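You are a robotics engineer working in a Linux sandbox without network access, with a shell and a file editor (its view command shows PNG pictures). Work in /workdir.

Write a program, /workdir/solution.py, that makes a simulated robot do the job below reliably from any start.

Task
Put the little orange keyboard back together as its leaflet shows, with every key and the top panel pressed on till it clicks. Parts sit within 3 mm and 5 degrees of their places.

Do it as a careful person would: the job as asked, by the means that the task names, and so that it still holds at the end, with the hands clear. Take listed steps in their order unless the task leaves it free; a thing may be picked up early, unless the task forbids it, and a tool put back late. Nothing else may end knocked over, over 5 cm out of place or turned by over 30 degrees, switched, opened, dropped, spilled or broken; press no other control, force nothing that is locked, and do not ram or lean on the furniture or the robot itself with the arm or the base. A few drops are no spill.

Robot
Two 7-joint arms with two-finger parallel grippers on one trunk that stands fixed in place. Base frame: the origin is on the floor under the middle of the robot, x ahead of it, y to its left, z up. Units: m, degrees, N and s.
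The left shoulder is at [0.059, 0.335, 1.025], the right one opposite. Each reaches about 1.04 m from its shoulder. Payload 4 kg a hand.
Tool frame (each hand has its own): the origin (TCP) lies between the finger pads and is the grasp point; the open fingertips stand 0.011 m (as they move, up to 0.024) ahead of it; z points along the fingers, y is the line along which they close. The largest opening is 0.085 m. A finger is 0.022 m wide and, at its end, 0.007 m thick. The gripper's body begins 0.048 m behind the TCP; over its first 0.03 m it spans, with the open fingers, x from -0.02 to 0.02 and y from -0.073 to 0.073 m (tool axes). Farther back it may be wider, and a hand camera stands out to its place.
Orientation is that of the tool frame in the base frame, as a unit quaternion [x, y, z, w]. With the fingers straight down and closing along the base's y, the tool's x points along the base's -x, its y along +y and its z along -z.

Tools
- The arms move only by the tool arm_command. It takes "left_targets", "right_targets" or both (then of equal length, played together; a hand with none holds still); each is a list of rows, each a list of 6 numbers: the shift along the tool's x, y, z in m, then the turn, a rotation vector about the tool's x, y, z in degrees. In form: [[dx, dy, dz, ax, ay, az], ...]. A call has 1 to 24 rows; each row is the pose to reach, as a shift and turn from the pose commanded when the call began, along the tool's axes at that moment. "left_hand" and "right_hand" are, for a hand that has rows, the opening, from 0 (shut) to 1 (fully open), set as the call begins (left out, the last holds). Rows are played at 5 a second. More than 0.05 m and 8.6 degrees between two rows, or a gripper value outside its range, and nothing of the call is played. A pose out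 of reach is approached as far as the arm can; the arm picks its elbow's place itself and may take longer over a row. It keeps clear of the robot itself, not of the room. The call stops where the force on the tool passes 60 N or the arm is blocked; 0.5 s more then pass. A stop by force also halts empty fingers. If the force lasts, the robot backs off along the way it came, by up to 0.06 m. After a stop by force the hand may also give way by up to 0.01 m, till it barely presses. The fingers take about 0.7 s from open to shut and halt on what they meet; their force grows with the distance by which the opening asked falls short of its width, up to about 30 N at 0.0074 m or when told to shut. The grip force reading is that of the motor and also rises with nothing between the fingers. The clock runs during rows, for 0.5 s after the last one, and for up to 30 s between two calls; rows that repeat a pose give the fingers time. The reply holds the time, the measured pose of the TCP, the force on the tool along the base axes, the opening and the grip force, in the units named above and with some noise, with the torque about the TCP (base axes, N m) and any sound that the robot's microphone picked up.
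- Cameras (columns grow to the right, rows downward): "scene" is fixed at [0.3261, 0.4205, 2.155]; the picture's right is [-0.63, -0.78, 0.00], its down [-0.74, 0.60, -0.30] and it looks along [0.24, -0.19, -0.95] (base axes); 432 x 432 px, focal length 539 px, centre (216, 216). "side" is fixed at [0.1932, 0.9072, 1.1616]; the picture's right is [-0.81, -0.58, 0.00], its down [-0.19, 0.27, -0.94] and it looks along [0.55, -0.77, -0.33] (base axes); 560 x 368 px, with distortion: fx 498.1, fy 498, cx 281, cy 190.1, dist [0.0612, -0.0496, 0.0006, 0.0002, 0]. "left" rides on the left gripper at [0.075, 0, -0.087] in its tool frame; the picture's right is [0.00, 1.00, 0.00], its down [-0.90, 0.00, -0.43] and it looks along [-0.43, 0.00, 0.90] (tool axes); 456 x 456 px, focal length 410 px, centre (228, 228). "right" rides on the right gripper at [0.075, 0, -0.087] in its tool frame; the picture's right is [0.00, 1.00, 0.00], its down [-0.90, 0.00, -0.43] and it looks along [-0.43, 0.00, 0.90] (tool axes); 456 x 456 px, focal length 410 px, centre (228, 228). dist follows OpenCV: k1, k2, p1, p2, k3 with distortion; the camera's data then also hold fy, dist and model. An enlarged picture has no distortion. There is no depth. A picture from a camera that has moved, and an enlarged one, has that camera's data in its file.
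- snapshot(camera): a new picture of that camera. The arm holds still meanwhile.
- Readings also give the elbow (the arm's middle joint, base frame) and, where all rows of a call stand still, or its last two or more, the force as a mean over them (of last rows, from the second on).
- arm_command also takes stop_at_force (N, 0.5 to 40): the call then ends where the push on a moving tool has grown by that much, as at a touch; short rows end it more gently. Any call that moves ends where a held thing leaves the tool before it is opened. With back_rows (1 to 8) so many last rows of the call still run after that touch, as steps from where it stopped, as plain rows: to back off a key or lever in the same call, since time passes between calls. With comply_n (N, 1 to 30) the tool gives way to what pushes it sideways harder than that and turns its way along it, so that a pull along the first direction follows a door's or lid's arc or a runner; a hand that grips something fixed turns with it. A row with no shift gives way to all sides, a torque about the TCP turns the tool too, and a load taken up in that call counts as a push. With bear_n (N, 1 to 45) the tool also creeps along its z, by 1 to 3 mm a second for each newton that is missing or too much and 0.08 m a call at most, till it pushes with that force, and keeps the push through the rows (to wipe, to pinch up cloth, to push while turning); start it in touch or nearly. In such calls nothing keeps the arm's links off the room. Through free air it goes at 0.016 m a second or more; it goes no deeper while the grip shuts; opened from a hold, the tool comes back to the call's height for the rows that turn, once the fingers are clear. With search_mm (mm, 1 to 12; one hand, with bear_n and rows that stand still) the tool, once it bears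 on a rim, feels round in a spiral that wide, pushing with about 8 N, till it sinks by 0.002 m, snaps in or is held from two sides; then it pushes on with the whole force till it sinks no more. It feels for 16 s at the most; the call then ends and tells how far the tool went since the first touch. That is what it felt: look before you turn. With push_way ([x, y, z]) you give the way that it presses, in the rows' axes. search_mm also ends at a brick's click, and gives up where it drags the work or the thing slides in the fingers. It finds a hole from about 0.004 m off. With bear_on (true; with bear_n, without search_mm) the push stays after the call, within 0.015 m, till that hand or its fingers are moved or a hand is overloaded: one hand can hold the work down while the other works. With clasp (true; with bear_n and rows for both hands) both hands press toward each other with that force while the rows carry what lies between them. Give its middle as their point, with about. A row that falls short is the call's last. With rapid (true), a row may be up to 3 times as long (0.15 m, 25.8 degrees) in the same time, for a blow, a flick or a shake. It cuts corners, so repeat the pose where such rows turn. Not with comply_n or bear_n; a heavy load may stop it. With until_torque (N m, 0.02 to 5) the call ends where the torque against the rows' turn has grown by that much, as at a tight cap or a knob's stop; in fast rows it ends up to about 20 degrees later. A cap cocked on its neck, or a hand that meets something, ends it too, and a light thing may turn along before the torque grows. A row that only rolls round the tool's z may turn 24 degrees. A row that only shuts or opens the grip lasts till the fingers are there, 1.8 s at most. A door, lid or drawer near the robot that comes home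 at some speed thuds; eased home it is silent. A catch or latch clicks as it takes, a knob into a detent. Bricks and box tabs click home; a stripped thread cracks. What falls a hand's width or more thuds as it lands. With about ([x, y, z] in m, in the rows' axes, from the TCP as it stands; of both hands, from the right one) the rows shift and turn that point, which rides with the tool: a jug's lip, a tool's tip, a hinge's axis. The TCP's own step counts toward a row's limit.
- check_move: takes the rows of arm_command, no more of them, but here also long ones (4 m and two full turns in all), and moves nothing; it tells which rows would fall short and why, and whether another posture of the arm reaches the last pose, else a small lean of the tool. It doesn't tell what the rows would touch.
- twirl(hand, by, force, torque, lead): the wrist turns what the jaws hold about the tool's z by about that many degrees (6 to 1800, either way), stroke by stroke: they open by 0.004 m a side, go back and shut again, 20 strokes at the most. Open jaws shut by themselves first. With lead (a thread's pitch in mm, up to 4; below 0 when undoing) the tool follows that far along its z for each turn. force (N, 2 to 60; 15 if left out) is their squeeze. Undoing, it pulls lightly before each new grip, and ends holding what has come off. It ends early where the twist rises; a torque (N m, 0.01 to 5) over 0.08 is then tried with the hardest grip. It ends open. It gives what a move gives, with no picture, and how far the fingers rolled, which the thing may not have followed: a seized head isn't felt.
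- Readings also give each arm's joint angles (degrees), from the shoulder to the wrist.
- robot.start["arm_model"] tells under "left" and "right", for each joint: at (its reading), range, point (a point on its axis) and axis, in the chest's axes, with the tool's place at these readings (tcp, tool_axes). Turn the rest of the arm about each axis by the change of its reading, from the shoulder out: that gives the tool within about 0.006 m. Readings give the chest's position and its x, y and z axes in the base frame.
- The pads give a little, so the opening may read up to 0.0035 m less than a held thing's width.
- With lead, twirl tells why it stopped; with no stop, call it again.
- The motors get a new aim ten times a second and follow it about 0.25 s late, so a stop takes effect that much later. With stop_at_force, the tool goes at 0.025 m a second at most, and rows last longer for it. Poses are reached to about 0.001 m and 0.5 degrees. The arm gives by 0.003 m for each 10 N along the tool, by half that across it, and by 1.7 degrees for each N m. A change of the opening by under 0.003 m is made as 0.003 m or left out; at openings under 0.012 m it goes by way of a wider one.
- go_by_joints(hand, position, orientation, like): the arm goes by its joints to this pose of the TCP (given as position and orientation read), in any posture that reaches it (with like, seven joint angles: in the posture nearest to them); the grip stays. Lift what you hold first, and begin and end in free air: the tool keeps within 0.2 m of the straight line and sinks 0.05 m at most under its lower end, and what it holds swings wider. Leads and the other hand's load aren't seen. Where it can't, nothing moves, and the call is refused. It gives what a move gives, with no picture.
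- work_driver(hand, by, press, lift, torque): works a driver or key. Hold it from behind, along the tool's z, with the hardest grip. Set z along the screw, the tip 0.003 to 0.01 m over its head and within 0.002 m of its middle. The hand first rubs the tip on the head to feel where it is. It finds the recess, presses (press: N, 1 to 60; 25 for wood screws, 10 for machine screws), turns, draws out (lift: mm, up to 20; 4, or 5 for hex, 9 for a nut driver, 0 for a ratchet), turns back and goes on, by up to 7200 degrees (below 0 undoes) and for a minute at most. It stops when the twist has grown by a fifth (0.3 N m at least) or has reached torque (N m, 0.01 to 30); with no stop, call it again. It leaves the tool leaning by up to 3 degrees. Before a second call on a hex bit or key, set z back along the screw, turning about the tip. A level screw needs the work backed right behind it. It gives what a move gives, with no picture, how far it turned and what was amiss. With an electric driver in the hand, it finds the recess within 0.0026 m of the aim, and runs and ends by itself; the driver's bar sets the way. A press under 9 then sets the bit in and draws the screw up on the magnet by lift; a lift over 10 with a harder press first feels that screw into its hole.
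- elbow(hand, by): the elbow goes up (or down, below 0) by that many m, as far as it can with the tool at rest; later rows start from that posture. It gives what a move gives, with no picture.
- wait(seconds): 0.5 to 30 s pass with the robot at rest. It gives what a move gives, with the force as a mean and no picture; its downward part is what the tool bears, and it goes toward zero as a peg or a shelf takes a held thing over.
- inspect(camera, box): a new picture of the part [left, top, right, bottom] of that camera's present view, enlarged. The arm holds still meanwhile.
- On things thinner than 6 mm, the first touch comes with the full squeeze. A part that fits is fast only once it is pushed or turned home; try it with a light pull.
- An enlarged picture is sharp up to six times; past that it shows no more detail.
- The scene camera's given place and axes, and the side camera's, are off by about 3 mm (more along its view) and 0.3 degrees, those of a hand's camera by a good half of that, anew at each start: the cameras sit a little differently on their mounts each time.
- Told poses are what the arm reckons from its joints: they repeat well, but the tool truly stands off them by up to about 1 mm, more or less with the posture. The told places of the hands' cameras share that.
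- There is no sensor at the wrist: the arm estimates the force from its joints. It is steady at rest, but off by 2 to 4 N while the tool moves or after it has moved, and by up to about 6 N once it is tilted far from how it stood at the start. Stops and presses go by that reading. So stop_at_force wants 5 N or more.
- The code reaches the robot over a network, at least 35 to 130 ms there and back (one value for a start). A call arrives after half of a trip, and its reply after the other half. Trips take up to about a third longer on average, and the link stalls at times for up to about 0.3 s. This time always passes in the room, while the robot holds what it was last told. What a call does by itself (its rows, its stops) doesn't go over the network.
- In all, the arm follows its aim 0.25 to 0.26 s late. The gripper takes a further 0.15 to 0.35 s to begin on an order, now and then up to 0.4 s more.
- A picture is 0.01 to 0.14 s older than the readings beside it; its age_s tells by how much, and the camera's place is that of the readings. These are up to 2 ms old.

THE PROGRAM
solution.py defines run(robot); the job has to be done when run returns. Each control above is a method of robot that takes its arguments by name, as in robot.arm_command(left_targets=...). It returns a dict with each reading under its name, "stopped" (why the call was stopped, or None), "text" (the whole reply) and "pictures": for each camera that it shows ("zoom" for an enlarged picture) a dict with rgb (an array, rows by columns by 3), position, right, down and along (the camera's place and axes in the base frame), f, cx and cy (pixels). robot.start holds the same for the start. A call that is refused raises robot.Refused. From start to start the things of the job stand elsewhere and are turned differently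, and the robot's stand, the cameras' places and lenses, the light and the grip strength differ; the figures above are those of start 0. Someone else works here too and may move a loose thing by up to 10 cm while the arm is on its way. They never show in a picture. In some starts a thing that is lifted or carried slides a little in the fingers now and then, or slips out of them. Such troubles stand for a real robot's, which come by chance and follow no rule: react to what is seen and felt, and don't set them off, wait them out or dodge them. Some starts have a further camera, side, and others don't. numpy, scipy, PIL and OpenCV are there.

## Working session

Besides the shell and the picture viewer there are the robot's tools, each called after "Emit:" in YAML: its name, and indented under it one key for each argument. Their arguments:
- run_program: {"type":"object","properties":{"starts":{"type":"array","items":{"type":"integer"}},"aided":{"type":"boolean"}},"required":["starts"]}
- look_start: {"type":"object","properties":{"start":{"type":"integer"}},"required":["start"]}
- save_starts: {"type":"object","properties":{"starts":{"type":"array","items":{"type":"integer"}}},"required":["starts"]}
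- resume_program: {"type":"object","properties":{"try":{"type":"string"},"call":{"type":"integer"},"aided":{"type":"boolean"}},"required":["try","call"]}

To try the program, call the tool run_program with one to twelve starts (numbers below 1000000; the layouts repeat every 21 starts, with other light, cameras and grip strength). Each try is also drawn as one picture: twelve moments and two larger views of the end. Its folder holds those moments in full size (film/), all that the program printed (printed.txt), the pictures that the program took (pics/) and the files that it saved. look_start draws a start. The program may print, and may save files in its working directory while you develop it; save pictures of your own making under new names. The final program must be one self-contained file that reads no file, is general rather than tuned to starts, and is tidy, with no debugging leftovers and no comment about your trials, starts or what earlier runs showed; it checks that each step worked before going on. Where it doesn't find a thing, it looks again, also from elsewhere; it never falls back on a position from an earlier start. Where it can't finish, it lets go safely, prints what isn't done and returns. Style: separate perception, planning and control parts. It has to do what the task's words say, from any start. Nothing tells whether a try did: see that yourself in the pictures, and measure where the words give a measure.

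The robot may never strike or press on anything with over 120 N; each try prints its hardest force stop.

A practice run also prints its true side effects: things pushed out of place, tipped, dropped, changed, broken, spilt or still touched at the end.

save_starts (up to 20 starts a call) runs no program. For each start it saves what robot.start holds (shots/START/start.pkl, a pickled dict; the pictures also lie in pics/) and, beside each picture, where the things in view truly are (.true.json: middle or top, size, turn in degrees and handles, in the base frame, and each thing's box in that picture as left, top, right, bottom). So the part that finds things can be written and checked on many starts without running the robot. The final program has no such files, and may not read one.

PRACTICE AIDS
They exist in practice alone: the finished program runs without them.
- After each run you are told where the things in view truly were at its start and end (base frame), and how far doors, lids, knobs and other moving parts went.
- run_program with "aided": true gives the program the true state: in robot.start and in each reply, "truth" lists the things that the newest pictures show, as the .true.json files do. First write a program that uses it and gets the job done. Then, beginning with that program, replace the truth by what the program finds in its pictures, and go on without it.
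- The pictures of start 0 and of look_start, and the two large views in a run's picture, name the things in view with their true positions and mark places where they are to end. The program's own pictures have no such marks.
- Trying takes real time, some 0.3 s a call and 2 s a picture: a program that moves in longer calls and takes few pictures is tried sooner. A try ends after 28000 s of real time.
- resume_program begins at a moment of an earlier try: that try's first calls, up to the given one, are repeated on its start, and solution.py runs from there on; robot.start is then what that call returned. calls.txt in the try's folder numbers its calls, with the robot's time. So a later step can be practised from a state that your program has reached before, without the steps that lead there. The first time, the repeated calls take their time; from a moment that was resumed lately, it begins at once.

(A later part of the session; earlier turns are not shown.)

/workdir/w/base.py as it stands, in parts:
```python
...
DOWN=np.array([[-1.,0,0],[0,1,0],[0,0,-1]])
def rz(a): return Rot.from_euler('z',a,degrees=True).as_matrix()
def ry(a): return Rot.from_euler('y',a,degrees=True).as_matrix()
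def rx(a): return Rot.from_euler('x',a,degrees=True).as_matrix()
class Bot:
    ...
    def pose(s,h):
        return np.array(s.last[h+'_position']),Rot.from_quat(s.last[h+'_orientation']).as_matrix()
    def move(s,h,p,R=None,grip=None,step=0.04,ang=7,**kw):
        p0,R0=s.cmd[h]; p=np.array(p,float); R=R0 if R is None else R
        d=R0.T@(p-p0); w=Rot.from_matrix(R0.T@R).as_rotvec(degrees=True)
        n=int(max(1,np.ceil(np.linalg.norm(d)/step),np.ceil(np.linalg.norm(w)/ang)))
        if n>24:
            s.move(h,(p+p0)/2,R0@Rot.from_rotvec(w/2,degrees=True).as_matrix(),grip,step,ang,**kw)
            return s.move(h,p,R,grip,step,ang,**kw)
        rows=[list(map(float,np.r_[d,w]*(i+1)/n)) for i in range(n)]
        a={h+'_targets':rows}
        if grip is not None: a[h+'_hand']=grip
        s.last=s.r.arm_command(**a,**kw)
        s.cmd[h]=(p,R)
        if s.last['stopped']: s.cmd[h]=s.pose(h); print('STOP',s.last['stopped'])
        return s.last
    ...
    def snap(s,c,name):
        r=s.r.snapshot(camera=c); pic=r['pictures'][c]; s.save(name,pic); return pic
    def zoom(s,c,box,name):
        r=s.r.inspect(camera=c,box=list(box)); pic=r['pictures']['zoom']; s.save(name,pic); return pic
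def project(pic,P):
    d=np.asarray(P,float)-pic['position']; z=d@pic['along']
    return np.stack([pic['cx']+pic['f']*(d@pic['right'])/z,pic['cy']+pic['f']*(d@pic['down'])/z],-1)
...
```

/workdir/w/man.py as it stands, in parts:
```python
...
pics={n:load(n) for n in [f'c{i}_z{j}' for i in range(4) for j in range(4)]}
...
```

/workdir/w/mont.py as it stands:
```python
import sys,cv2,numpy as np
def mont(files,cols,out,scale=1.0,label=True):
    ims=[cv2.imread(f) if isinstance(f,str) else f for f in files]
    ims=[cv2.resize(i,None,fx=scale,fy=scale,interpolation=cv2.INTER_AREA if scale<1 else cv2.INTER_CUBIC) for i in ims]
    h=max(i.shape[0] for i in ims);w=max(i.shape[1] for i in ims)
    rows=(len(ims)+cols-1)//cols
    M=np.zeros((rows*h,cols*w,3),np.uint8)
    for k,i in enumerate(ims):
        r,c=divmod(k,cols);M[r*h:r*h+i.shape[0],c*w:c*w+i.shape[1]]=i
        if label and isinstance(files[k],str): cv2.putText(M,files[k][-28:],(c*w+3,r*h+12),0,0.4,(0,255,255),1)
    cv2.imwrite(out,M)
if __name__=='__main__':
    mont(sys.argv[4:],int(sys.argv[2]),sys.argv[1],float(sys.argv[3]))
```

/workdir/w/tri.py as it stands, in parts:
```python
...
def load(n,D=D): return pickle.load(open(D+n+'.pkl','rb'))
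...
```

Emit:
run_program:
  starts: [0]

```text
start 0: the program ran to its end; ended at 83 s after 72 calls; force stops 0; side effects: none; picture: runs/006_start0/film.png
truly, at the start (base frame, m): keyboard case middle [0.674, 0.09, 0.764], turned -85.0 degrees; contact board middle [0.873, 0.377, 0.745], turned -93.0 degrees; black key middle [0.733, 0.482, 0.753], turned -92.0 degrees; black key middle [0.751, 0.545, 0.753], turned -128.0 degrees; black key middle [0.645, -0.28, 0.753], turned -74.0 degrees; black key middle [0.827, -0.359, 0.753], turned -74.0 degrees; black key middle [0.682, -0.336, 0.753], turned -107.0 degrees; white key middle [0.702, -0.123, 0.748], turned -87.0 degrees; white key middle [0.673, 0.256, 0.748], turned -87.0 degrees; white key middle [0.67, 0.35, 0.748], turned -95.0 degrees; white key middle [0.681, 0.41, 0.748], turned -96.0 degrees; white key middle [0.705, -0.073, 0.748], turned -91.0 degrees; white key middle [0.713, -0.223, 0.748], turned -95.0 degrees; white key middle [0.697, -0.175, 0.748], turned -91.0 degrees; white key middle [0.715, 0.303, 0.748], turned -89.0 degrees; top panel middle [0.843, -0.116, 0.749], turned -87.0 degrees
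truly, at the end (base frame, m): keyboard case middle [0.674, 0.09, 0.764], turned -85.0 degrees; contact board middle [0.873, 0.377, 0.745], turned -93.0 degrees; black key middle [0.732, 0.472, 0.753], turned -92.0 degrees; black key middle [0.751, 0.545, 0.753], turned -128.0 degrees; black key middle [0.645, -0.28, 0.753], turned -74.0 degrees; black key middle [0.827, -0.359, 0.753], turned -74.0 degrees; black key middle [0.682, -0.336, 0.753], turned -107.0 degrees; white key middle [0.702, -0.123, 0.748], turned -87.0 degrees; white key middle [0.673, 0.256, 0.748], turned -87.0 degrees; white key middle [0.67, 0.35, 0.748], turned -95.0 degrees; white key middle [0.683, 0.42, 0.748], turned -94.0 degrees; white key middle [0.705, -0.073, 0.748], turned -91.0 degrees; white key middle [0.713, -0.223, 0.748], turned -95.0 degrees; white key middle [0.697, -0.175, 0.748], turned -91.0 degrees; white key middle [0.715, 0.303, 0.748], turned -89.0 degrees; top panel middle [0.843, -0.116, 0.749], turned -87.0 degrees
[-44.9, 31.9, -53.5, 136.6, 57.8, -51.8, 175.7] [0.4997, -0.0996, 1.1002]
[0.580074 0.01343  1.098158]
f_side22 False [40.9, 46.6, -0.7, 29.5, 20.9, 105.2, -1.1]
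f_front22 False [38.2, 47.1, -12.3, 29.5, 30.1, 106.1, 86.0]
f_front0 False [38.2, 47.0, -12.3, 29.6, 30.0, 106.1, 85.9]
f_front60 False [38.2, 47.0, -12.3, 29.6, 30.0, 106.1, 85.9]
[0.6011, 0.0665, 1.0247] [0.6, -0.1, 1.0]
0.0 22.4 [0.6, -0.2, 1.0]
C_side False [84.3, 20.1, 10.3, 47.8, 8.8, 116.5, 54.6]
C_under True [93.1, 21.6, 30.0, 47.3, 0.2, 117.3, 60.0]
C_under2 True [102.0, 14.0, 28.1, 59.0, 10.6, 105.0, 58.8]
STOP stopped in row 4 (right hand): the arm was blocked (hand on the other arm); the commanded pose is now the measured one
[0.718, 0.4734, 0.7761] [-0.1, -0.8, 1.7]
0.0115 30.6 [-0.3, -0.7, 1.9]
K_side False [75.0, 25.5, 52.1, 76.9, -4.3, 58.4, 10.2]
K_under False [15.2, 38.1, 23.8, 74.1, -74.7, 94.9, 38.5]
K_under2 False [26.0, 31.2, 31.3, 73.1, -61.8, 85.3, 36.9]
```

```bash
cd /workdir; rm w/a.png; cd $(ls -d runs/* | tail -1); python3 ../../w/mont.py ../../w/a.png 4 1 f_side22.png f_front22.png f_front0.png f_front60.png C_own.png C_side.png C_under.png C_under2.png K_own.png K_side.png K_under.png K_under2.png 2>/dev/null
```

```text
(no output)
```

View /workdir/w/a.png

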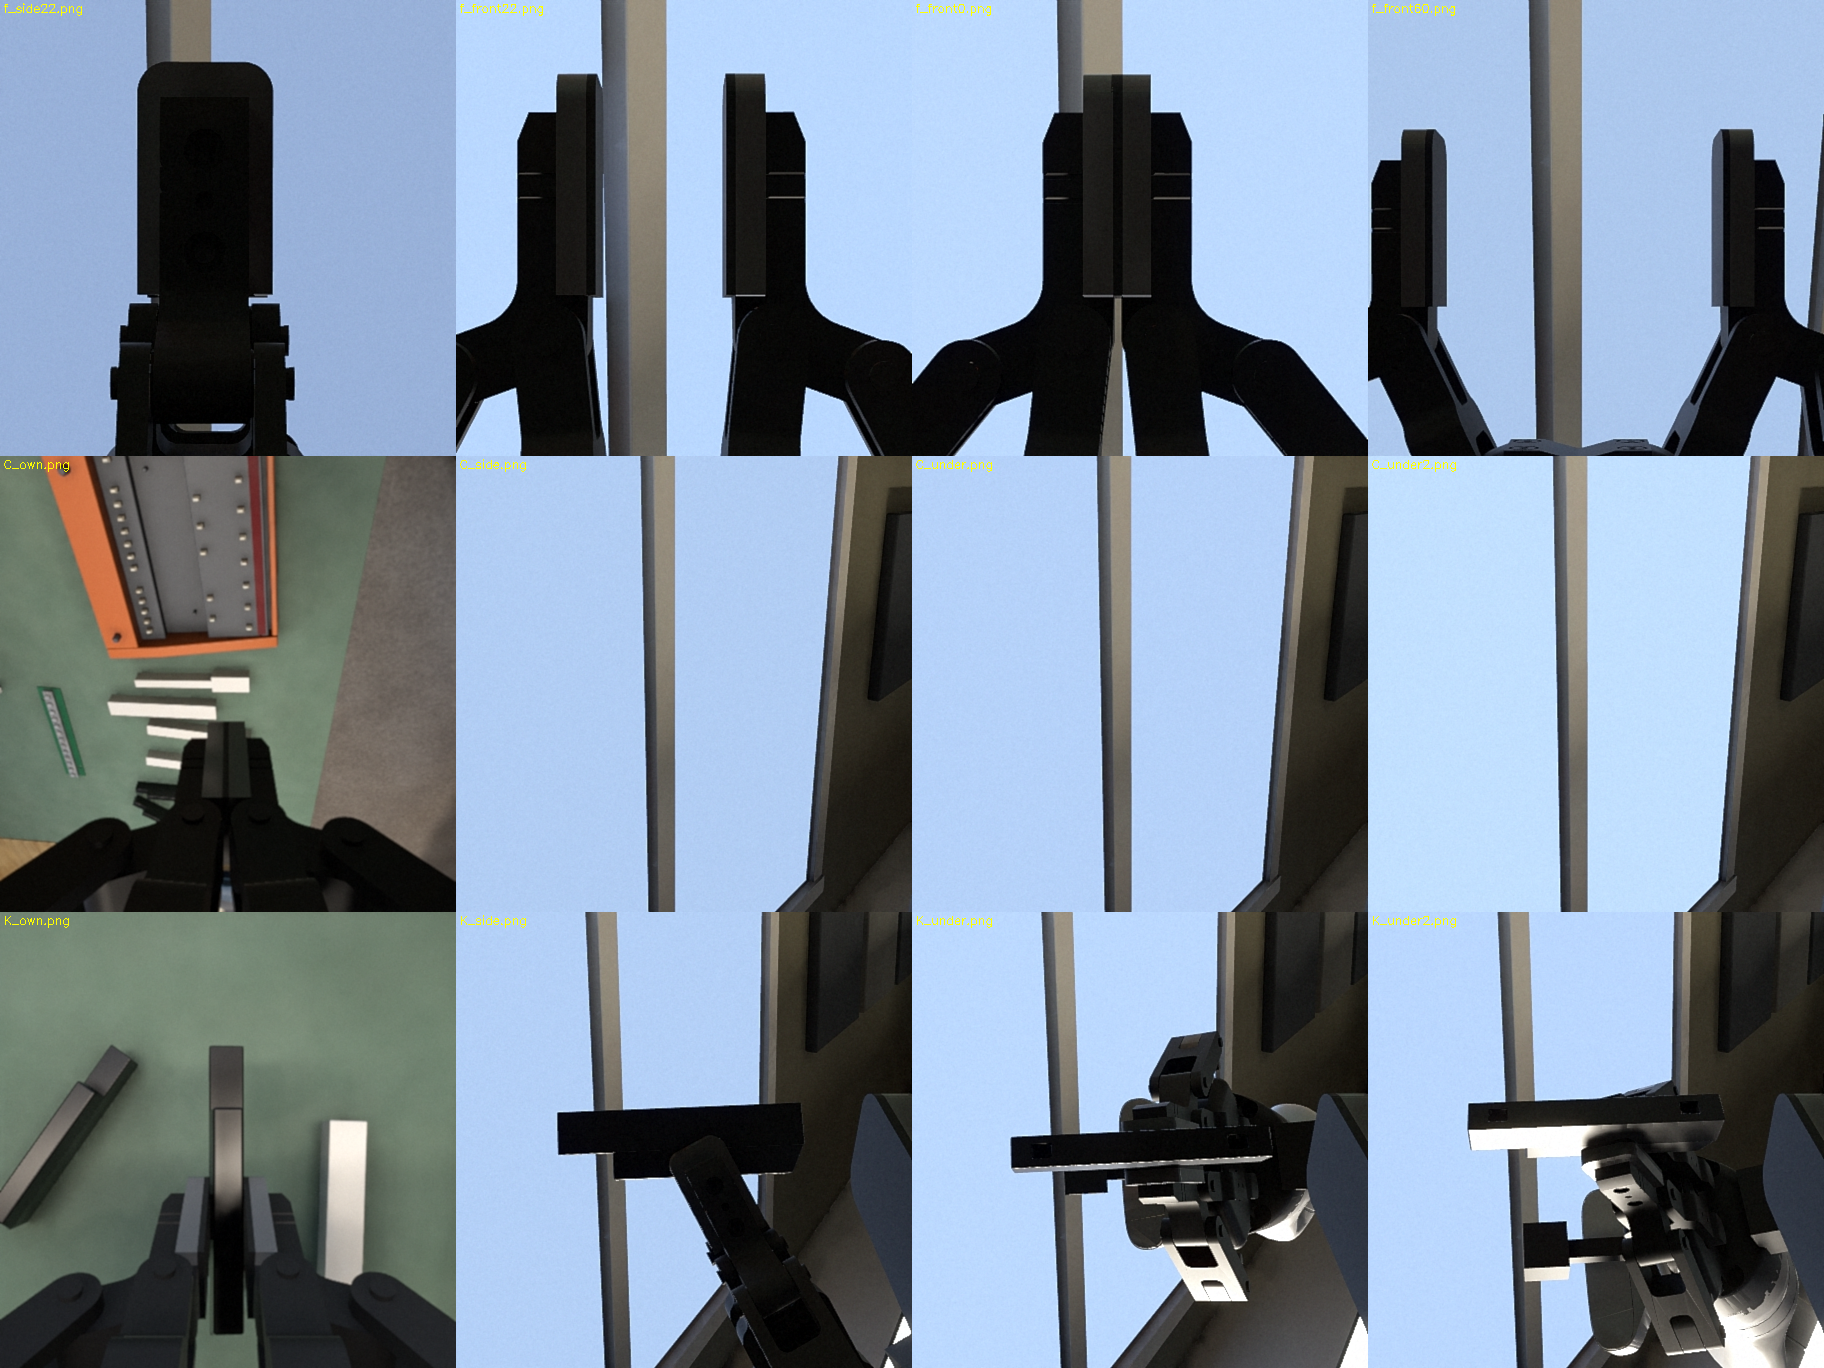

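```bash
cd /workdir/w; cat > m2.py <<'E'
from man import *
from mont import mont
D6='/workdir/runs/006_start0/'
ims=[]
for n,(x,y) in (('K_under',(90,195)),('K_under2',(90,165))):
    im=load(n,D6)['rgb'][y:y+80,x:x+280,::-1].astype(float)
    im=np.clip((im/60)**0.7*255,0,255).astype(np.uint8)
    ims.append(cv2.resize(im,None,fx=5,fy=5,interpolation=cv2.INTER_CUBIC))
def ortho(ns,u0,v0,z,w,h,s=20):
    vv,uu=np.meshgrid(v0-(np.arange(w*s)+.5)/s+w/2,u0-(np.arange(h*s)+.5)/s+h/2)
    P=np.stack([uu,vv,np.full_like(uu,z)],-1)/1000@R.T+c
    out=np.zeros((h*s,w*s,3),np.uint8)
    for n in ns:
        q=(project(pics[n],P)-0.5).astype(np.float32); ok=((q>0)&(q<455)).all(-1)
        out[ok]=cv2.remap(pics[n]['rgb'],q[...,0],q[...,1],cv2.INTER_CUBIC)[ok]
    return out[...,::-1].copy()
row=np.hstack([ortho([f'l2_{j}' for j in range(4)],u,v,z,14,14) for u,v,z in ((-26.6,0,29.5),(-26.6,0,26),(43.4,0,29.5),(74.4,80,47),(-6,70,16))])
ims.append(row)
cv2.imwrite('a.png',np.vstack(ims))
E
python3 m2.py
```

```text
(no output)
```

View /workdir/w/a.png

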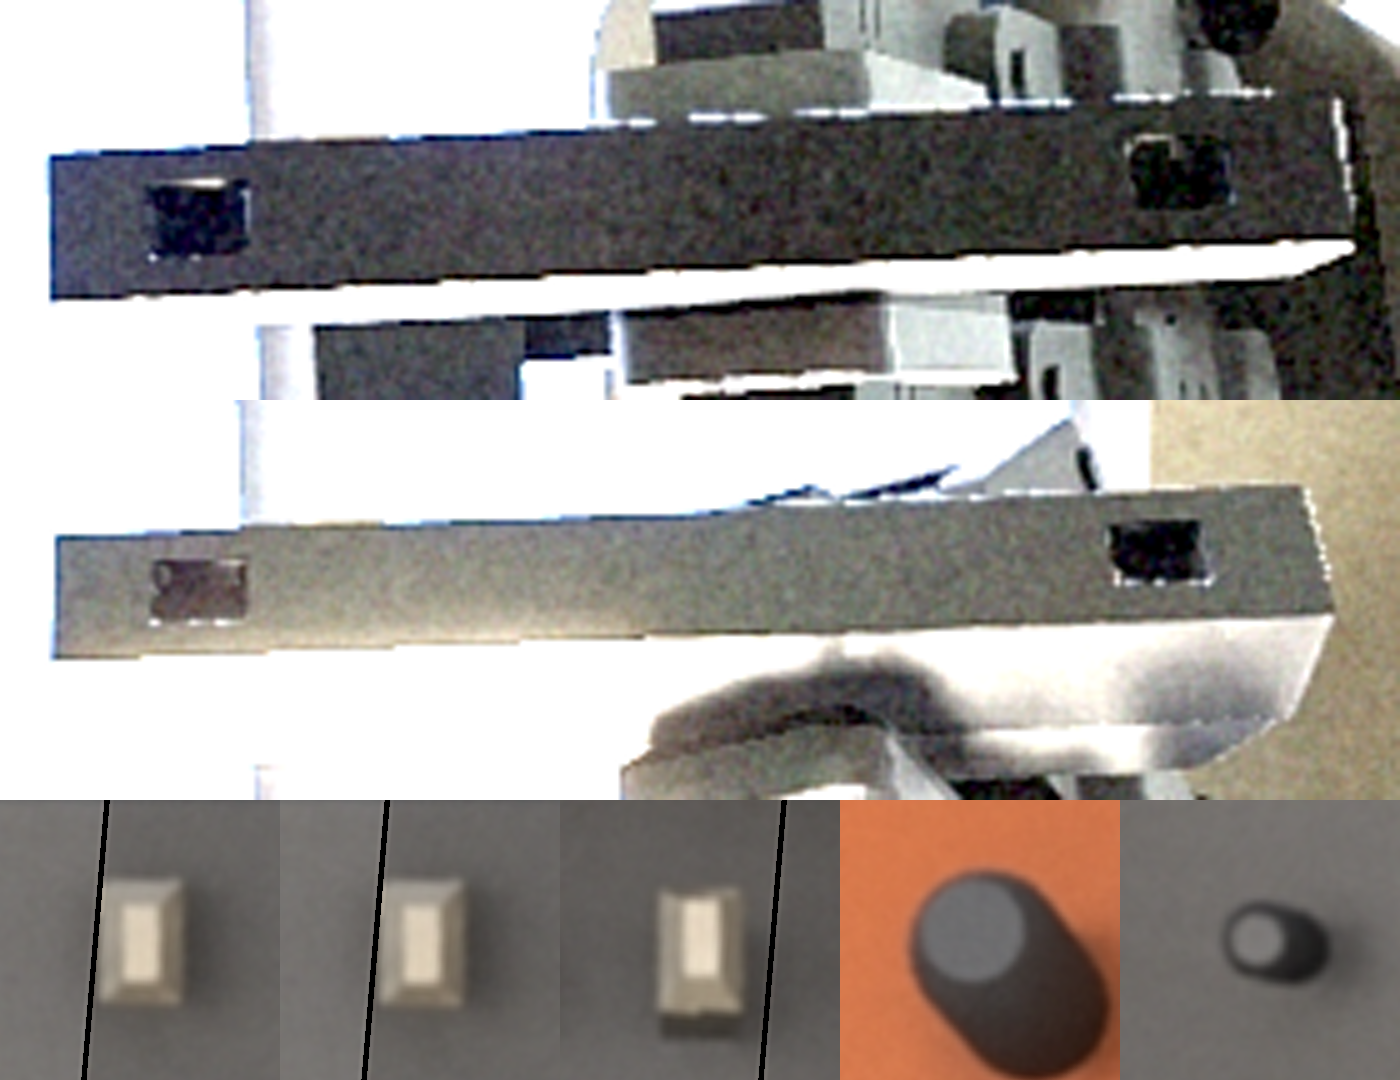

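```bash
cd /workdir; cat w/base.py > solution.py; cat >> solution.py <<'E'
np.set_printoptions(precision=4,suppress=True,linewidth=160)
def run(robot):
    b=Bot(robot)
    F=rz(180)@DOWN
    b.move('left',[0.55,0.25,1.0],rz(90)@DOWN)
    b.move('left',[0.55,0.25,1.0],F)
    def err():
        p,R=b.pose('left'); c,Rc=b.cmd['left']
        return np.round((p-c)*1000,1),np.round(Rot.from_matrix(R@Rc.T).as_rotvec(degrees=True),2)
    def sync(): b.cmd['left']=b.pose('left')
    def thing(n):
        b.last=robot.snapshot(camera='scene')
        return [(t['centre'],t['yaw'],t['tilt']) for t in b.last['truth']['things'] if t['name']==n] if isinstance(b.last['truth'],dict) else [(t['centre'],t['yaw'],t['tilt']) for t in b.last['truth'] if t['name']==n]
    for tilt,op in ((0,22),(25,22),(45,22),(25,0),(25,60),(0,85)):
        R=ry(-tilt)@F
        b.move('left',[0.55,0.33,0.80],R,grip=op/85); e0=err(); b.move('left',[0.55,0.33,0.775],R); e1=err()
        b.last=robot.wait(seconds=0.5); e2=err()
        f0=b.last['left_ft_force']
        p=np.array([0.55,0.33,0.775]); rows=[list(R.T@[0,0,-0.002*(i+1)])+[0,0,0] for i in range(15)]
        b.last=robot.arm_command(left_targets=rows,stop_at_force=6); sync()
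        print(tilt,op,*e0,*e1,*e2,'|',b.last['left_position'],f0,b.last['left_ft_force'],b.last['left_gripper_width'])
        if tilt==0 and op==22: print(b.last['stopped'])
        b.move('left',[0.55,0.33,0.80],R)
    # lean grasp of the board
    c=np.array([0.873,0.377,0.74]); 
    for lean,zt in ((16,0.0045),):
        R=rz(-3)@ry(-lean)@rz(90)@DOWN
        b.move('left',[0.62,0.33,0.90],R,grip=0.3)
        tip=lambda z:c+[0,0,z]-R[:,2]*0.024
        b.move('left',tip(0.06)-[0.02,0,0],R); b.move('left',tip(0.025),R,grip=0.018/0.085); print(*err(),b.last['left_joint angles'])
        b.move('left',tip(0.0),R,step=0.002,stop_at_force=6); print(b.last['left_position'],b.last['left_ft_force'])
        sync(); p=b.cmd['left'][0]
        b.move('left',p+[0,0,0.0015],R); b.move('left',p+[0,0,0.0015],R,grip=0); print(b.last['left_gripper_width'],b.last['left_ft_force'])
        b.snap('left','g0')
        b.move('left',p+[-0.01,0,0.04],R,step=0.01); print(b.last['left_gripper_width'],thing('contact board'))
        b.snap('left','g1'); b.zoom('left',[128,150,328,350],'g2')
E
```

```text
(no output)
```

Emit:
run_program:
  starts: [0]
  aided: true

```text
start 0: the program ran to its end; ended at 59 s after 43 calls; force stops 0; side effects: none; picture: runs/007_start0/film.png
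truly, at the start (base frame, m): keyboard case middle [0.674, 0.09, 0.764], turned -85.0 degrees; contact board middle [0.873, 0.377, 0.745], turned -93.0 degrees; black key middle [0.733, 0.482, 0.753], turned -92.0 degrees; black key middle [0.751, 0.545, 0.753], turned -128.0 degrees; black key middle [0.645, -0.28, 0.753], turned -74.0 degrees; black key middle [0.827, -0.359, 0.753], turned -74.0 degrees; black key middle [0.682, -0.336, 0.753], turned -107.0 degrees; white key middle [0.702, -0.123, 0.748], turned -87.0 degrees; white key middle [0.673, 0.256, 0.748], turned -87.0 degrees; white key middle [0.67, 0.35, 0.748], turned -95.0 degrees; white key middle [0.681, 0.41, 0.748], turned -96.0 degrees; white key middle [0.705, -0.073, 0.748], turned -91.0 degrees; white key middle [0.713, -0.223, 0.748], turned -95.0 degrees; white key middle [0.697, -0.175, 0.748], turned -91.0 degrees; white key middle [0.715, 0.303, 0.748], turned -89.0 degrees; top panel middle [0.843, -0.116, 0.749], turned -87.0 degrees
truly, at the end (base frame, m): keyboard case middle [0.674, 0.09, 0.764], turned -85.0 degrees; contact board middle [0.878, 0.377, 0.745], turned -94.0 degrees; black key middle [0.733, 0.482, 0.753], turned -92.0 degrees; black key middle [0.751, 0.545, 0.753], turned -128.0 degrees; black key middle [0.645, -0.28, 0.753], turned -74.0 degrees; black key middle [0.827, -0.359, 0.753], turned -74.0 degrees; black key middle [0.682, -0.336, 0.753], turned -107.0 degrees; white key middle [0.702, -0.123, 0.748], turned -87.0 degrees; white key middle [0.673, 0.256, 0.748], turned -87.0 degrees; white key middle [0.67, 0.35, 0.748], turned -95.0 degrees; white key middle [0.681, 0.41, 0.748], turned -96.0 degrees; white key middle [0.705, -0.073, 0.748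], turned -91.0 degrees; white key middle [0.713, -0.223, 0.748], turned -95.0 degrees; white key middle [0.697, -0.175, 0.748], turned -91.0 degrees; white key middle [0.715, 0.303, 0.748], turned -89.0 degrees; top panel middle [0.843, -0.116, 0.749], turned -87.0 degrees
0 22 [ 0.2 -0.6 -0.3] [-0.34 -0.11  0.  ] [-0.2  0.2 -0.4] [-0.23 -0.11  0.  ] [-0.3  0.1 -0.1] [-0.23 -0.23  0.  ] | [0.5501, 0.3301, 0.764] [1.4, 0.3, 0.1] [1.0, -0.3, 2.4] 0.0224
stopped in row 8 (left hand): the force on the tool changed by as much as was asked; the commanded pose now lies on the row's line, as far along as the tool got
25 22 [ 0.3 -0.3  0. ] [0.2  0.18 0.16] [ 0.1  0.3 -0.2] [0.2  0.18 0.16] [0.  0.2 0.1] [0.2  0.18 0.16] | [0.5501, 0.3301, 0.7664] [1.3, -1.3, 1.1] [-0.6, -0.7, 1.2] 0.0224
45 22 [-0.9  0.2 -0.1] [ 0.09 -0.03 -0.21] [-0.2  0.1 -0.1] [ 0.19 -0.03 -0.17] [-0.4  0.   0.1] [ 0.19 -0.03 -0.17] | [0.5497, 0.3301, 0.7647] [0.3, -0.8, 1.2] [0.3, -2.9, 1.1] 0.0224
25 0 [0.1 0.  0. ] [ 0.04 -0.07  0.36] [-0.7 -0.3 -0.7] [ 0.04 -0.07  0.36] [-0.5 -0.3 -0.2] [ 0.04 -0.07  0.36] | [0.5496, 0.3299, 0.7664] [1.8, -1.2, 2.2] [1.1, -1.6, 2.4] 0.0
25 60 [ 0.5 -0.1 -0.6] [-0.31  0.18 -0.19] [ 0.2 -0.2 -0.7] [-0.31  0.18 -0.19] [ 0.2 -0.4 -0.3] [-0.31  0.18 -0.19] | [0.5507, 0.3293, 0.7618] [0.7, -1.0, 0.5] [-0.6, -0.3, 2.5] 0.0599
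0 85 [-0.6  0.8  0.2] [ 0.23 -0.11 -0.11] [-0.3 -0.2 -0.2] [ 0.23 -0.23 -0.11] [-0.5  0.   0. ] [ 0.23 -0.23  0.  ] | [0.55, 0.3304, 0.7509] [-0.1, -1.3, 0.6] [0.4, 1.1, 2.0] 0.0851
[-0.9  0.6 -1.4] [ 0.11  0.39 -0.01] [-7.0, 78.9, -23.3, 17.3, 22.1, 69.6, 93.5]
STOP stopped in row 13 (left hand): the force on the tool changed by as much as was asked; the commanded pose now lies on the row's line, as far along as the tool got
[0.8666, 0.378, 0.769] [1.3, -0.8, 0.9]
0.0 [0.6, -1.1, 2.6]
0.0 [([0.878, 0.377, 0.745], -94.0, 0)]
```

```bash
cd /workdir; rm w/a.png; cd $(ls -d runs/* | tail -1); python3 ../../w/mont.py ../../w/a.png 3 1 g0.png g1.png g2.png 2>/dev/null
```

```text
(no output)
```

View /workdir/w/a.png

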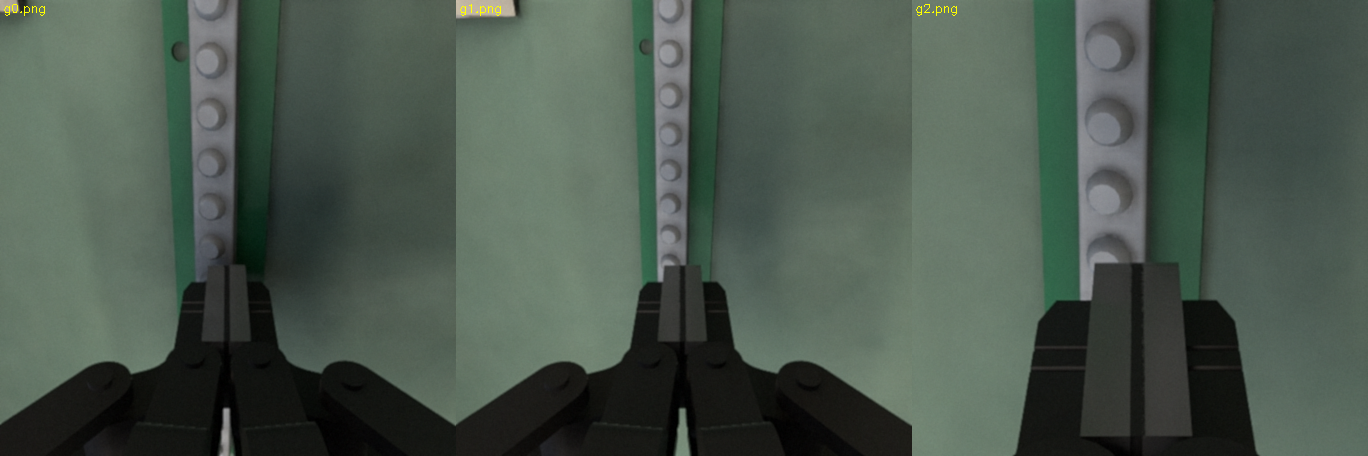

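```bash
cd /workdir; cat w/base.py > solution.py; cat >> solution.py <<'E'
np.set_printoptions(precision=4,suppress=True,linewidth=160)
F=rz(180)@DOWN
def reach(w): return 0.0242-0.057+np.sqrt(0.057**2-((w-0.011)/2)**2)
def tool(low,head,tilt,w):
    R=rz(head)@ry(-tilt)@F
    return np.array(low)-R@[-0.011,0,reach(w)],R
def run(robot):
    b=Bot(robot)
    b.move('left',[0.55,0.25,1.0],rz(90)@DOWN)
    b.move('left',[0.55,0.25,1.0],F)
    def sync(): b.cmd['left']=b.pose('left')
    def thing(n):
        b.last=robot.snapshot(camera='scene')
        T=b.last['truth']; T=T['things'] if isinstance(T,dict) else T
        return [(t['centre'],t['yaw'],t['tilt']) for t in T if t['name']==n]
    def low(w):
        p,R=b.pose('left'); return p+R@[-0.011,0,reach(w)]
    c=np.array([0.873,0.377,0.74])
    for w,du in ((0.0635,0),(0.0635,-0.005),(0.0495,0)):
        b.move('left',*tool(c+[du,0,0.05],-3,40,w),grip=w/0.085)
        b.move('left',*tool(c+[du,0,0.016],-3,40,w))
        b.move('left',*tool(c+[du,0,0.0],-3,40,w),step=0.001,stop_at_force=6); sync(); print(w,du,low(w),b.last['left_ft_force'])
    b.snap('left','g0')
    z=low(w)[2]-0.002
    b.move('left',*tool([c[0],c[1],z],-3,40,w)); print(b.last['left_ft_force'])
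    for k in (1,2,3):
        b.move('left',*tool([c[0]+0.004*k,c[1]+0.004*k,z],-3-14*k,40,w),ang=3); print(low(w),b.last['left_ft_force'],b.last['left_joint angles'],thing('contact board'))
    b.snap('left','g1')
    c=c+[0.012,0.012,0]
    b.move('left',*tool(c+[0,0,0.05],-45,40,w))
    (c,yaw,_),=thing('contact board'); print(c,yaw); c=np.array([c[0],c[1],0.74]); h=yaw+180
    w=0.022
    b.move('left',*tool(c+[0,0,0.05],0,40,w),grip=w/0.085)
    b.move('left',*tool(c+[0,0,0.05],h,40,w))
    b.move('left',*tool(c+[0,0,0.012],h,40,w))
    b.move('left',*tool(c+[0,0,0.0],h,40,w),step=0.001,stop_at_force=6); sync(); p=low(w); print(p,b.last['left_joint angles'])
    b.move('left',*tool(p+[0,0,0.0005],h,40,w)); b.move('left',*tool(p+[0,0,0.0005],h,40,w),grip=0); print(b.last['left_gripper_width'])
    b.move('left',*tool(p+[0,0,0.06],h,40,w),step=0.02); print(b.last['left_gripper_width'],thing('contact board'))
    b.snap('left','g2')
    b.move('left',*tool([0.75,0.25,0.82],-20,40,w),step=0.02,ang=5)
    b.move('left',*tool([0.68,0.09,0.80],-85,40,w),step=0.02,ang=5); print(b.last['left_gripper_width'],thing('contact board'),b.last['left_joint angles'])
    b.snap('left','g3')
E
```

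```text
(no output)
```

Emit:
run_program:
  starts: [0]
  aided: true

```text
start 0: the program crashed; ended at 54 s after 34 calls; force stops 0; side effects: kb board is still touched; picture: runs/008_start0/film.png
truly, at the start (base frame, m): keyboard case middle [0.674, 0.09, 0.764], turned -85.0 degrees; contact board middle [0.873, 0.377, 0.745], turned -93.0 degrees; black key middle [0.733, 0.482, 0.753], turned -92.0 degrees; black key middle [0.751, 0.545, 0.753], turned -128.0 degrees; black key middle [0.645, -0.28, 0.753], turned -74.0 degrees; black key middle [0.827, -0.359, 0.753], turned -74.0 degrees; black key middle [0.682, -0.336, 0.753], turned -107.0 degrees; white key middle [0.702, -0.123, 0.748], turned -87.0 degrees; white key middle [0.673, 0.256, 0.748], turned -87.0 degrees; white key middle [0.67, 0.35, 0.748], turned -95.0 degrees; white key middle [0.681, 0.41, 0.748], turned -96.0 degrees; white key middle [0.705, -0.073, 0.748], turned -91.0 degrees; white key middle [0.713, -0.223, 0.748], turned -95.0 degrees; white key middle [0.697, -0.175, 0.748], turned -91.0 degrees; white key middle [0.715, 0.303, 0.748], turned -89.0 degrees; top panel middle [0.843, -0.116, 0.749], turned -87.0 degrees
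truly, at the end (base frame, m): keyboard case middle [0.674, 0.09, 0.764], turned -85.0 degrees; contact board middle [0.6, 0.157, 0.799], turned 79.0 degrees; black key middle [0.733, 0.482, 0.753], turned -92.0 degrees; black key middle [0.751, 0.545, 0.753], turned -128.0 degrees; black key middle [0.645, -0.28, 0.753], turned -74.0 degrees; black key middle [0.827, -0.359, 0.753], turned -74.0 degrees; black key middle [0.682, -0.336, 0.753], turned -107.0 degrees; white key middle [0.702, -0.123, 0.748], turned -87.0 degrees; white key middle [0.673, 0.256, 0.748], turned -87.0 degrees; white key middle [0.67, 0.35, 0.748], turned -95.0 degrees; white key middle [0.681, 0.41, 0.748], turned -96.0 degrees; white key middle [0.705, -0.073, 0.748], turned -91.0 degrees; white key middle [0.713, -0.223, 0.748], turned -95.0 degrees; white key middle [0.697, -0.175, 0.748], turned -91.0 degrees; white key middle [0.715, 0.303, 0.748], turned -89.0 degrees; top panel middle [0.843, -0.116, 0.749], turned -87.0 degrees
STOP stopped in row 14 (left hand): the force on the tool changed by as much as was asked; the commanded pose now lies on the row's line, as far along as the tool got
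0.0635 0 [0.8735 0.3774 0.7509] [-0.1, -1.5, 2.2]
STOP stopped in row 13 (left hand): the force on the tool changed by as much as was asked; the commanded pose now lies on the row's line, as far along as the tool got
0.0635 -0.005 [0.8687 0.3768 0.7508] [0.2, -1.5, 1.9]
STOP stopped in row 13 (left hand): the force on the tool changed by as much as was asked; the commanded pose now lies on the row's line, as far along as the tool got
0.0495 0 [0.8724 0.3774 0.7507] [-1.2, -1.1, 1.4]
[-1.4, -1.3, 3.0]
[0.8772 0.3813 0.7507] [-0.1, -0.6, 3.1] [-20.7, 68.1, -25.1, 61.4, 5.1, 18.0, 30.6] [([0.875, 0.382, 0.745], -95.0, 0)]
[0.8807 0.3831 0.7502] [-0.3, -3.0, 3.4] [-26.1, 74.9, -37.2, 49.5, 8.1, 33.1, 48.2] [([0.874, 0.384, 0.745], -96.0, 0)]
[0.8845 0.3881 0.7505] [-0.4, -1.2, 3.7] [-24.7, 83.1, -44.1, 28.3, 8.3, 54.8, 65.6] [([0.873, 0.391, 0.745], -98.0, 0)]
[0.873, 0.391, 0.745] -98.0
[0.8721 0.3919 0.7418] [12.3, 89.6, 63.9, 5.6, -25.1, 76.9, -77.5]
0.0129
0.0129 [([0.87, 0.393, 0.802], -115.0, 0)]
Traceback (most recent call last):
  File "solution.py", line 80, in run
    b.move('left',*tool([0.68,0.09,0.80],-85,40,w),step=0.02,ang=5); print(b.last['left_gripper_width'],thing('contact board'),b.last['left_joint angles'])
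                                                                                                                               ~~~~~~^^^^^^^^^^^^^^^^^^^^^
KeyError: 'left_joint angles'
```

```bash
cd /workdir; rm w/a.png; cd $(ls -d runs/* | tail -1); python3 ../../w/mont.py ../../w/a.png 4 0.8 g0.png g1.png g2.png g3.png 2>/dev/null
```

```text
(no output)
```

View /workdir/w/a.png

```text
The path /workdir/w/a.png does not exist. Please provide a valid path.
```

```bash
cd /workdir; cat >> w/base.py <<'E'
np.set_printoptions(precision=4,suppress=True,linewidth=160)
F=rz(180)@DOWN
def reach(w): return 0.0242-0.057+np.sqrt(0.057**2-((w-0.011)/2)**2)
def tool(low,head,tilt,w,lean=0):
    R=rz(head)@rx(lean)@ry(-tilt)@F
    return np.array(low)-R@[-0.011,0,reach(w)],R
E
sed -i "s/; print('STOP',s.last\['stopped'\])//" w/base.py
cat w/base.py > solution.py; cat >> solution.py <<'E'
def run(robot):
    b=Bot(robot)
    b.move('left',[0.55,0.25,1.0],rz(90)@DOWN)
    b.move('left',[0.55,0.25,1.0],F)
    def sync(h='left'): b.cmd[h]=b.pose(h)
    def thing(n):
        T=robot.snapshot(camera='scene')['truth']; T=T['things'] if isinstance(T,dict) else T
        return [(t['centre'],t['yaw'],t['tilt']) for t in T if t['name']==n][0]
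    def low(w,h='left'):
        p,R=b.pose(h); return p+R@[-0.011,0,reach(w)]
    c,yaw,_=thing('contact board'); c=np.array([c[0],c[1],0.74]); y=yaw+90
    b.move('left',*tool(c+[0,0,0.05],y,40,0),grip=0)
    out=[]
    for du in (-0.012,-0.009,-0.006,0.003,0.006,0.009):
        q=c+rz(y)@[du,0,0]
        b.move('left',*tool(q+[0,0,0.014],y,40,0))
        b.move('left',*tool(q,y,40,0),step=0.001,stop_at_force=5); sync(); out.append(np.round((rz(-y)@(low(0)-c))[[0,2]]*1000,1).tolist())
        b.move('left',*tool(q+[0,0,0.016],y,40,0))
    print(out)
    c,yaw,_=thing('contact board'); print(c,yaw); c=np.array([c[0],c[1],0.74]); h=yaw+180-40; w=0.042
    b.move('left',*tool(c+[0,0,0.05],0,45,w),grip=w/0.085)
    b.move('left',*tool(c+[0,0,0.05],h,45,w))
    b.move('left',*tool(c+[0,0,0.003],h,45,w),step=0.01); print(low(w),b.last['left_joint angles'],b.last['left_ft_force'])
    b.snap('left','g0')
    p,R=b.cmd['left']
    for ww in (0.03,0.024,0.018,0):
        b.move('left',p+R[:,2]*(reach(w)-reach(ww)),R,grip=ww/0.085); print(b.last['left_gripper_width'],thing('contact board'))
    b.snap('left','g1')
    b.move('left',*tool(c+[0,0,0.06],h,45,0.013),step=0.02); print(b.last['left_gripper_width'],thing('contact board'))
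    b.snap('left','g2')
    b.move('right',[0.5,-0.2,1.0],rz(90)@DOWN)
    b.move('right',[0.5,-0.2,1.0],F)
    c,yaw,_=thing('top panel'); c=np.array([c[0],c[1],0.756]); y=yaw+90; w=0.024
    b.move('right',*tool(c+[0,0,0.05],y,30,w),grip=w/0.085)
    b.snap('right','g3')
    b.move('right',*tool(c+[0,0,0.004],y,30,w))
    b.move('right',*tool(c-[0,0,0.004],y,30,w),step=0.002); print(low(w,'right'),b.last['right_ft_force'])
    b.move('right',*tool(c+[0,-0.05,-0.004],y,30,w),step=0.008); print(low(w,'right'),b.last['right_ft_force'],thing('top panel'))
    b.move('right',*tool(c+[-0.02,-0.05,-0.004],y,30,w),step=0.008); print(low(w,'right'),b.last['right_ft_force'],thing('top panel'))
    b.move('right',*tool(c+[-0.02,-0.05,0.1],y,30,w))
    b.snap('right','g4')
E
```

```text
(no output)
```

Emit:
run_program:
  starts: [16]
  aided: true

```text
start 16: the program ran to its end; ended at 73 s after 52 calls; force stops 0; side effects: kb board is still touched; picture: runs/009_start16/film.png
truly, at the start (base frame, m): keyboard case middle [0.727, 0.09, 0.764], turned -86.0 degrees; contact board middle [0.932, 0.347, 0.745], turned -99.0 degrees; black key middle [0.83, 0.476, 0.753], turned -91.0 degrees; black key middle [0.631, 0.523, 0.753], turned -85.0 degrees; black key middle [0.721, -0.287, 0.753], turned -87.0 degrees; black key middle [0.592, -0.263, 0.753], turned -92.0 degrees; black key middle [0.581, -0.389, 0.753], turned -105.0 degrees; white key middle [0.653, -0.128, 0.748], turned -95.0 degrees; white key middle [0.714, 0.241, 0.748], turned -90.0 degrees; white key middle [0.708, 0.359, 0.748], turned -91.0 degrees; white key middle [0.609, 0.4, 0.748], turned -90.0 degrees; white key middle [0.652, -0.068, 0.748], turned -88.0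 degrees; white key middle [0.713, -0.222, 0.748], turned -85.0 degrees; white key middle [0.711, -0.172, 0.748], turned -90.0 degrees; white key middle [0.664, 0.299, 0.748], turned -94.0 degrees; top panel middle [0.844, -0.162, 0.749], turned -92.0 degrees
truly, at the end (base frame, m): keyboard case middle [0.727, 0.09, 0.764], turned -86.0 degrees; contact board middle [1.005, 0.395, 0.801], turned -157.0 degrees; black key middle [0.83, 0.476, 0.753], turned -91.0 degrees; black key middle [0.631, 0.523, 0.753], turned -85.0 degrees; black key middle [0.721, -0.287, 0.753], turned -87.0 degrees; black key middle [0.592, -0.263, 0.753], turned -92.0 degrees; black key middle [0.581, -0.389, 0.753], turned -105.0 degrees; white key middle [0.653, -0.128, 0.748], turned -95.0 degrees; white key middle [0.714, 0.241, 0.748], turned -90.0 degrees; white key middle [0.708, 0.359, 0.748], turned -91.0 degrees; white key middle [0.609, 0.4, 0.748], turned -90.0 degrees; white key middle [0.652, -0.068, 0.748], turned -88.0 degrees; white key middle [0.713, -0.222, 0.748], turned -85.0 degrees; white key middle [0.711, -0.172, 0.748], turned -90.0 degrees; white key middle [0.664, 0.299, 0.748], turned -94.0 degrees; top panel middle [0.844, -0.162, 0.749], turned -92.0 degrees
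[[-12.0, 0.2], [-8.7, 0.7], [-6.1, 0.3], [2.6, -0.0], [6.2, -0.0], [9.4, 0.2]]
[1.005, 0.393, 0.745] -100.0
[1.0031 0.3935 0.7444] [2.7, 92.0, 42.6, 1.4, -18.2, 47.1, -35.5] [2.6, 1.4, 5.6]
0.03 ([1.003, 0.395, 0.745], -116.0, 0)
0.024 ([1.004, 0.395, 0.745], -126.0, 0)
0.018 ([1.004, 0.395, 0.745], -140.0, 0)
0.0129 ([1.006, 0.394, 0.745], -157.0, 0)
0.0129 ([1.005, 0.395, 0.802], -157.0, 0)
[ 0.5017 -0.2037  0.9078] [-0.1, -0.5, 0.1]
[ 0.4545 -0.1886  0.9069] [2.1, 0.0, -0.7] ([0.844, -0.162, 0.749], -92.0, 0)
[ 0.4594 -0.1715  0.9158] [1.1, 0.1, 0.4] ([0.844, -0.162, 0.749], -92.0, 0)
```

```bash
cd /workdir; rm -f w/a.png; cd $(ls -d runs/* | tail -1); python3 ../../w/mont.py ../../w/a.png 5 0.7 g?.png 2>/dev/null
```

```text
(no output)
```

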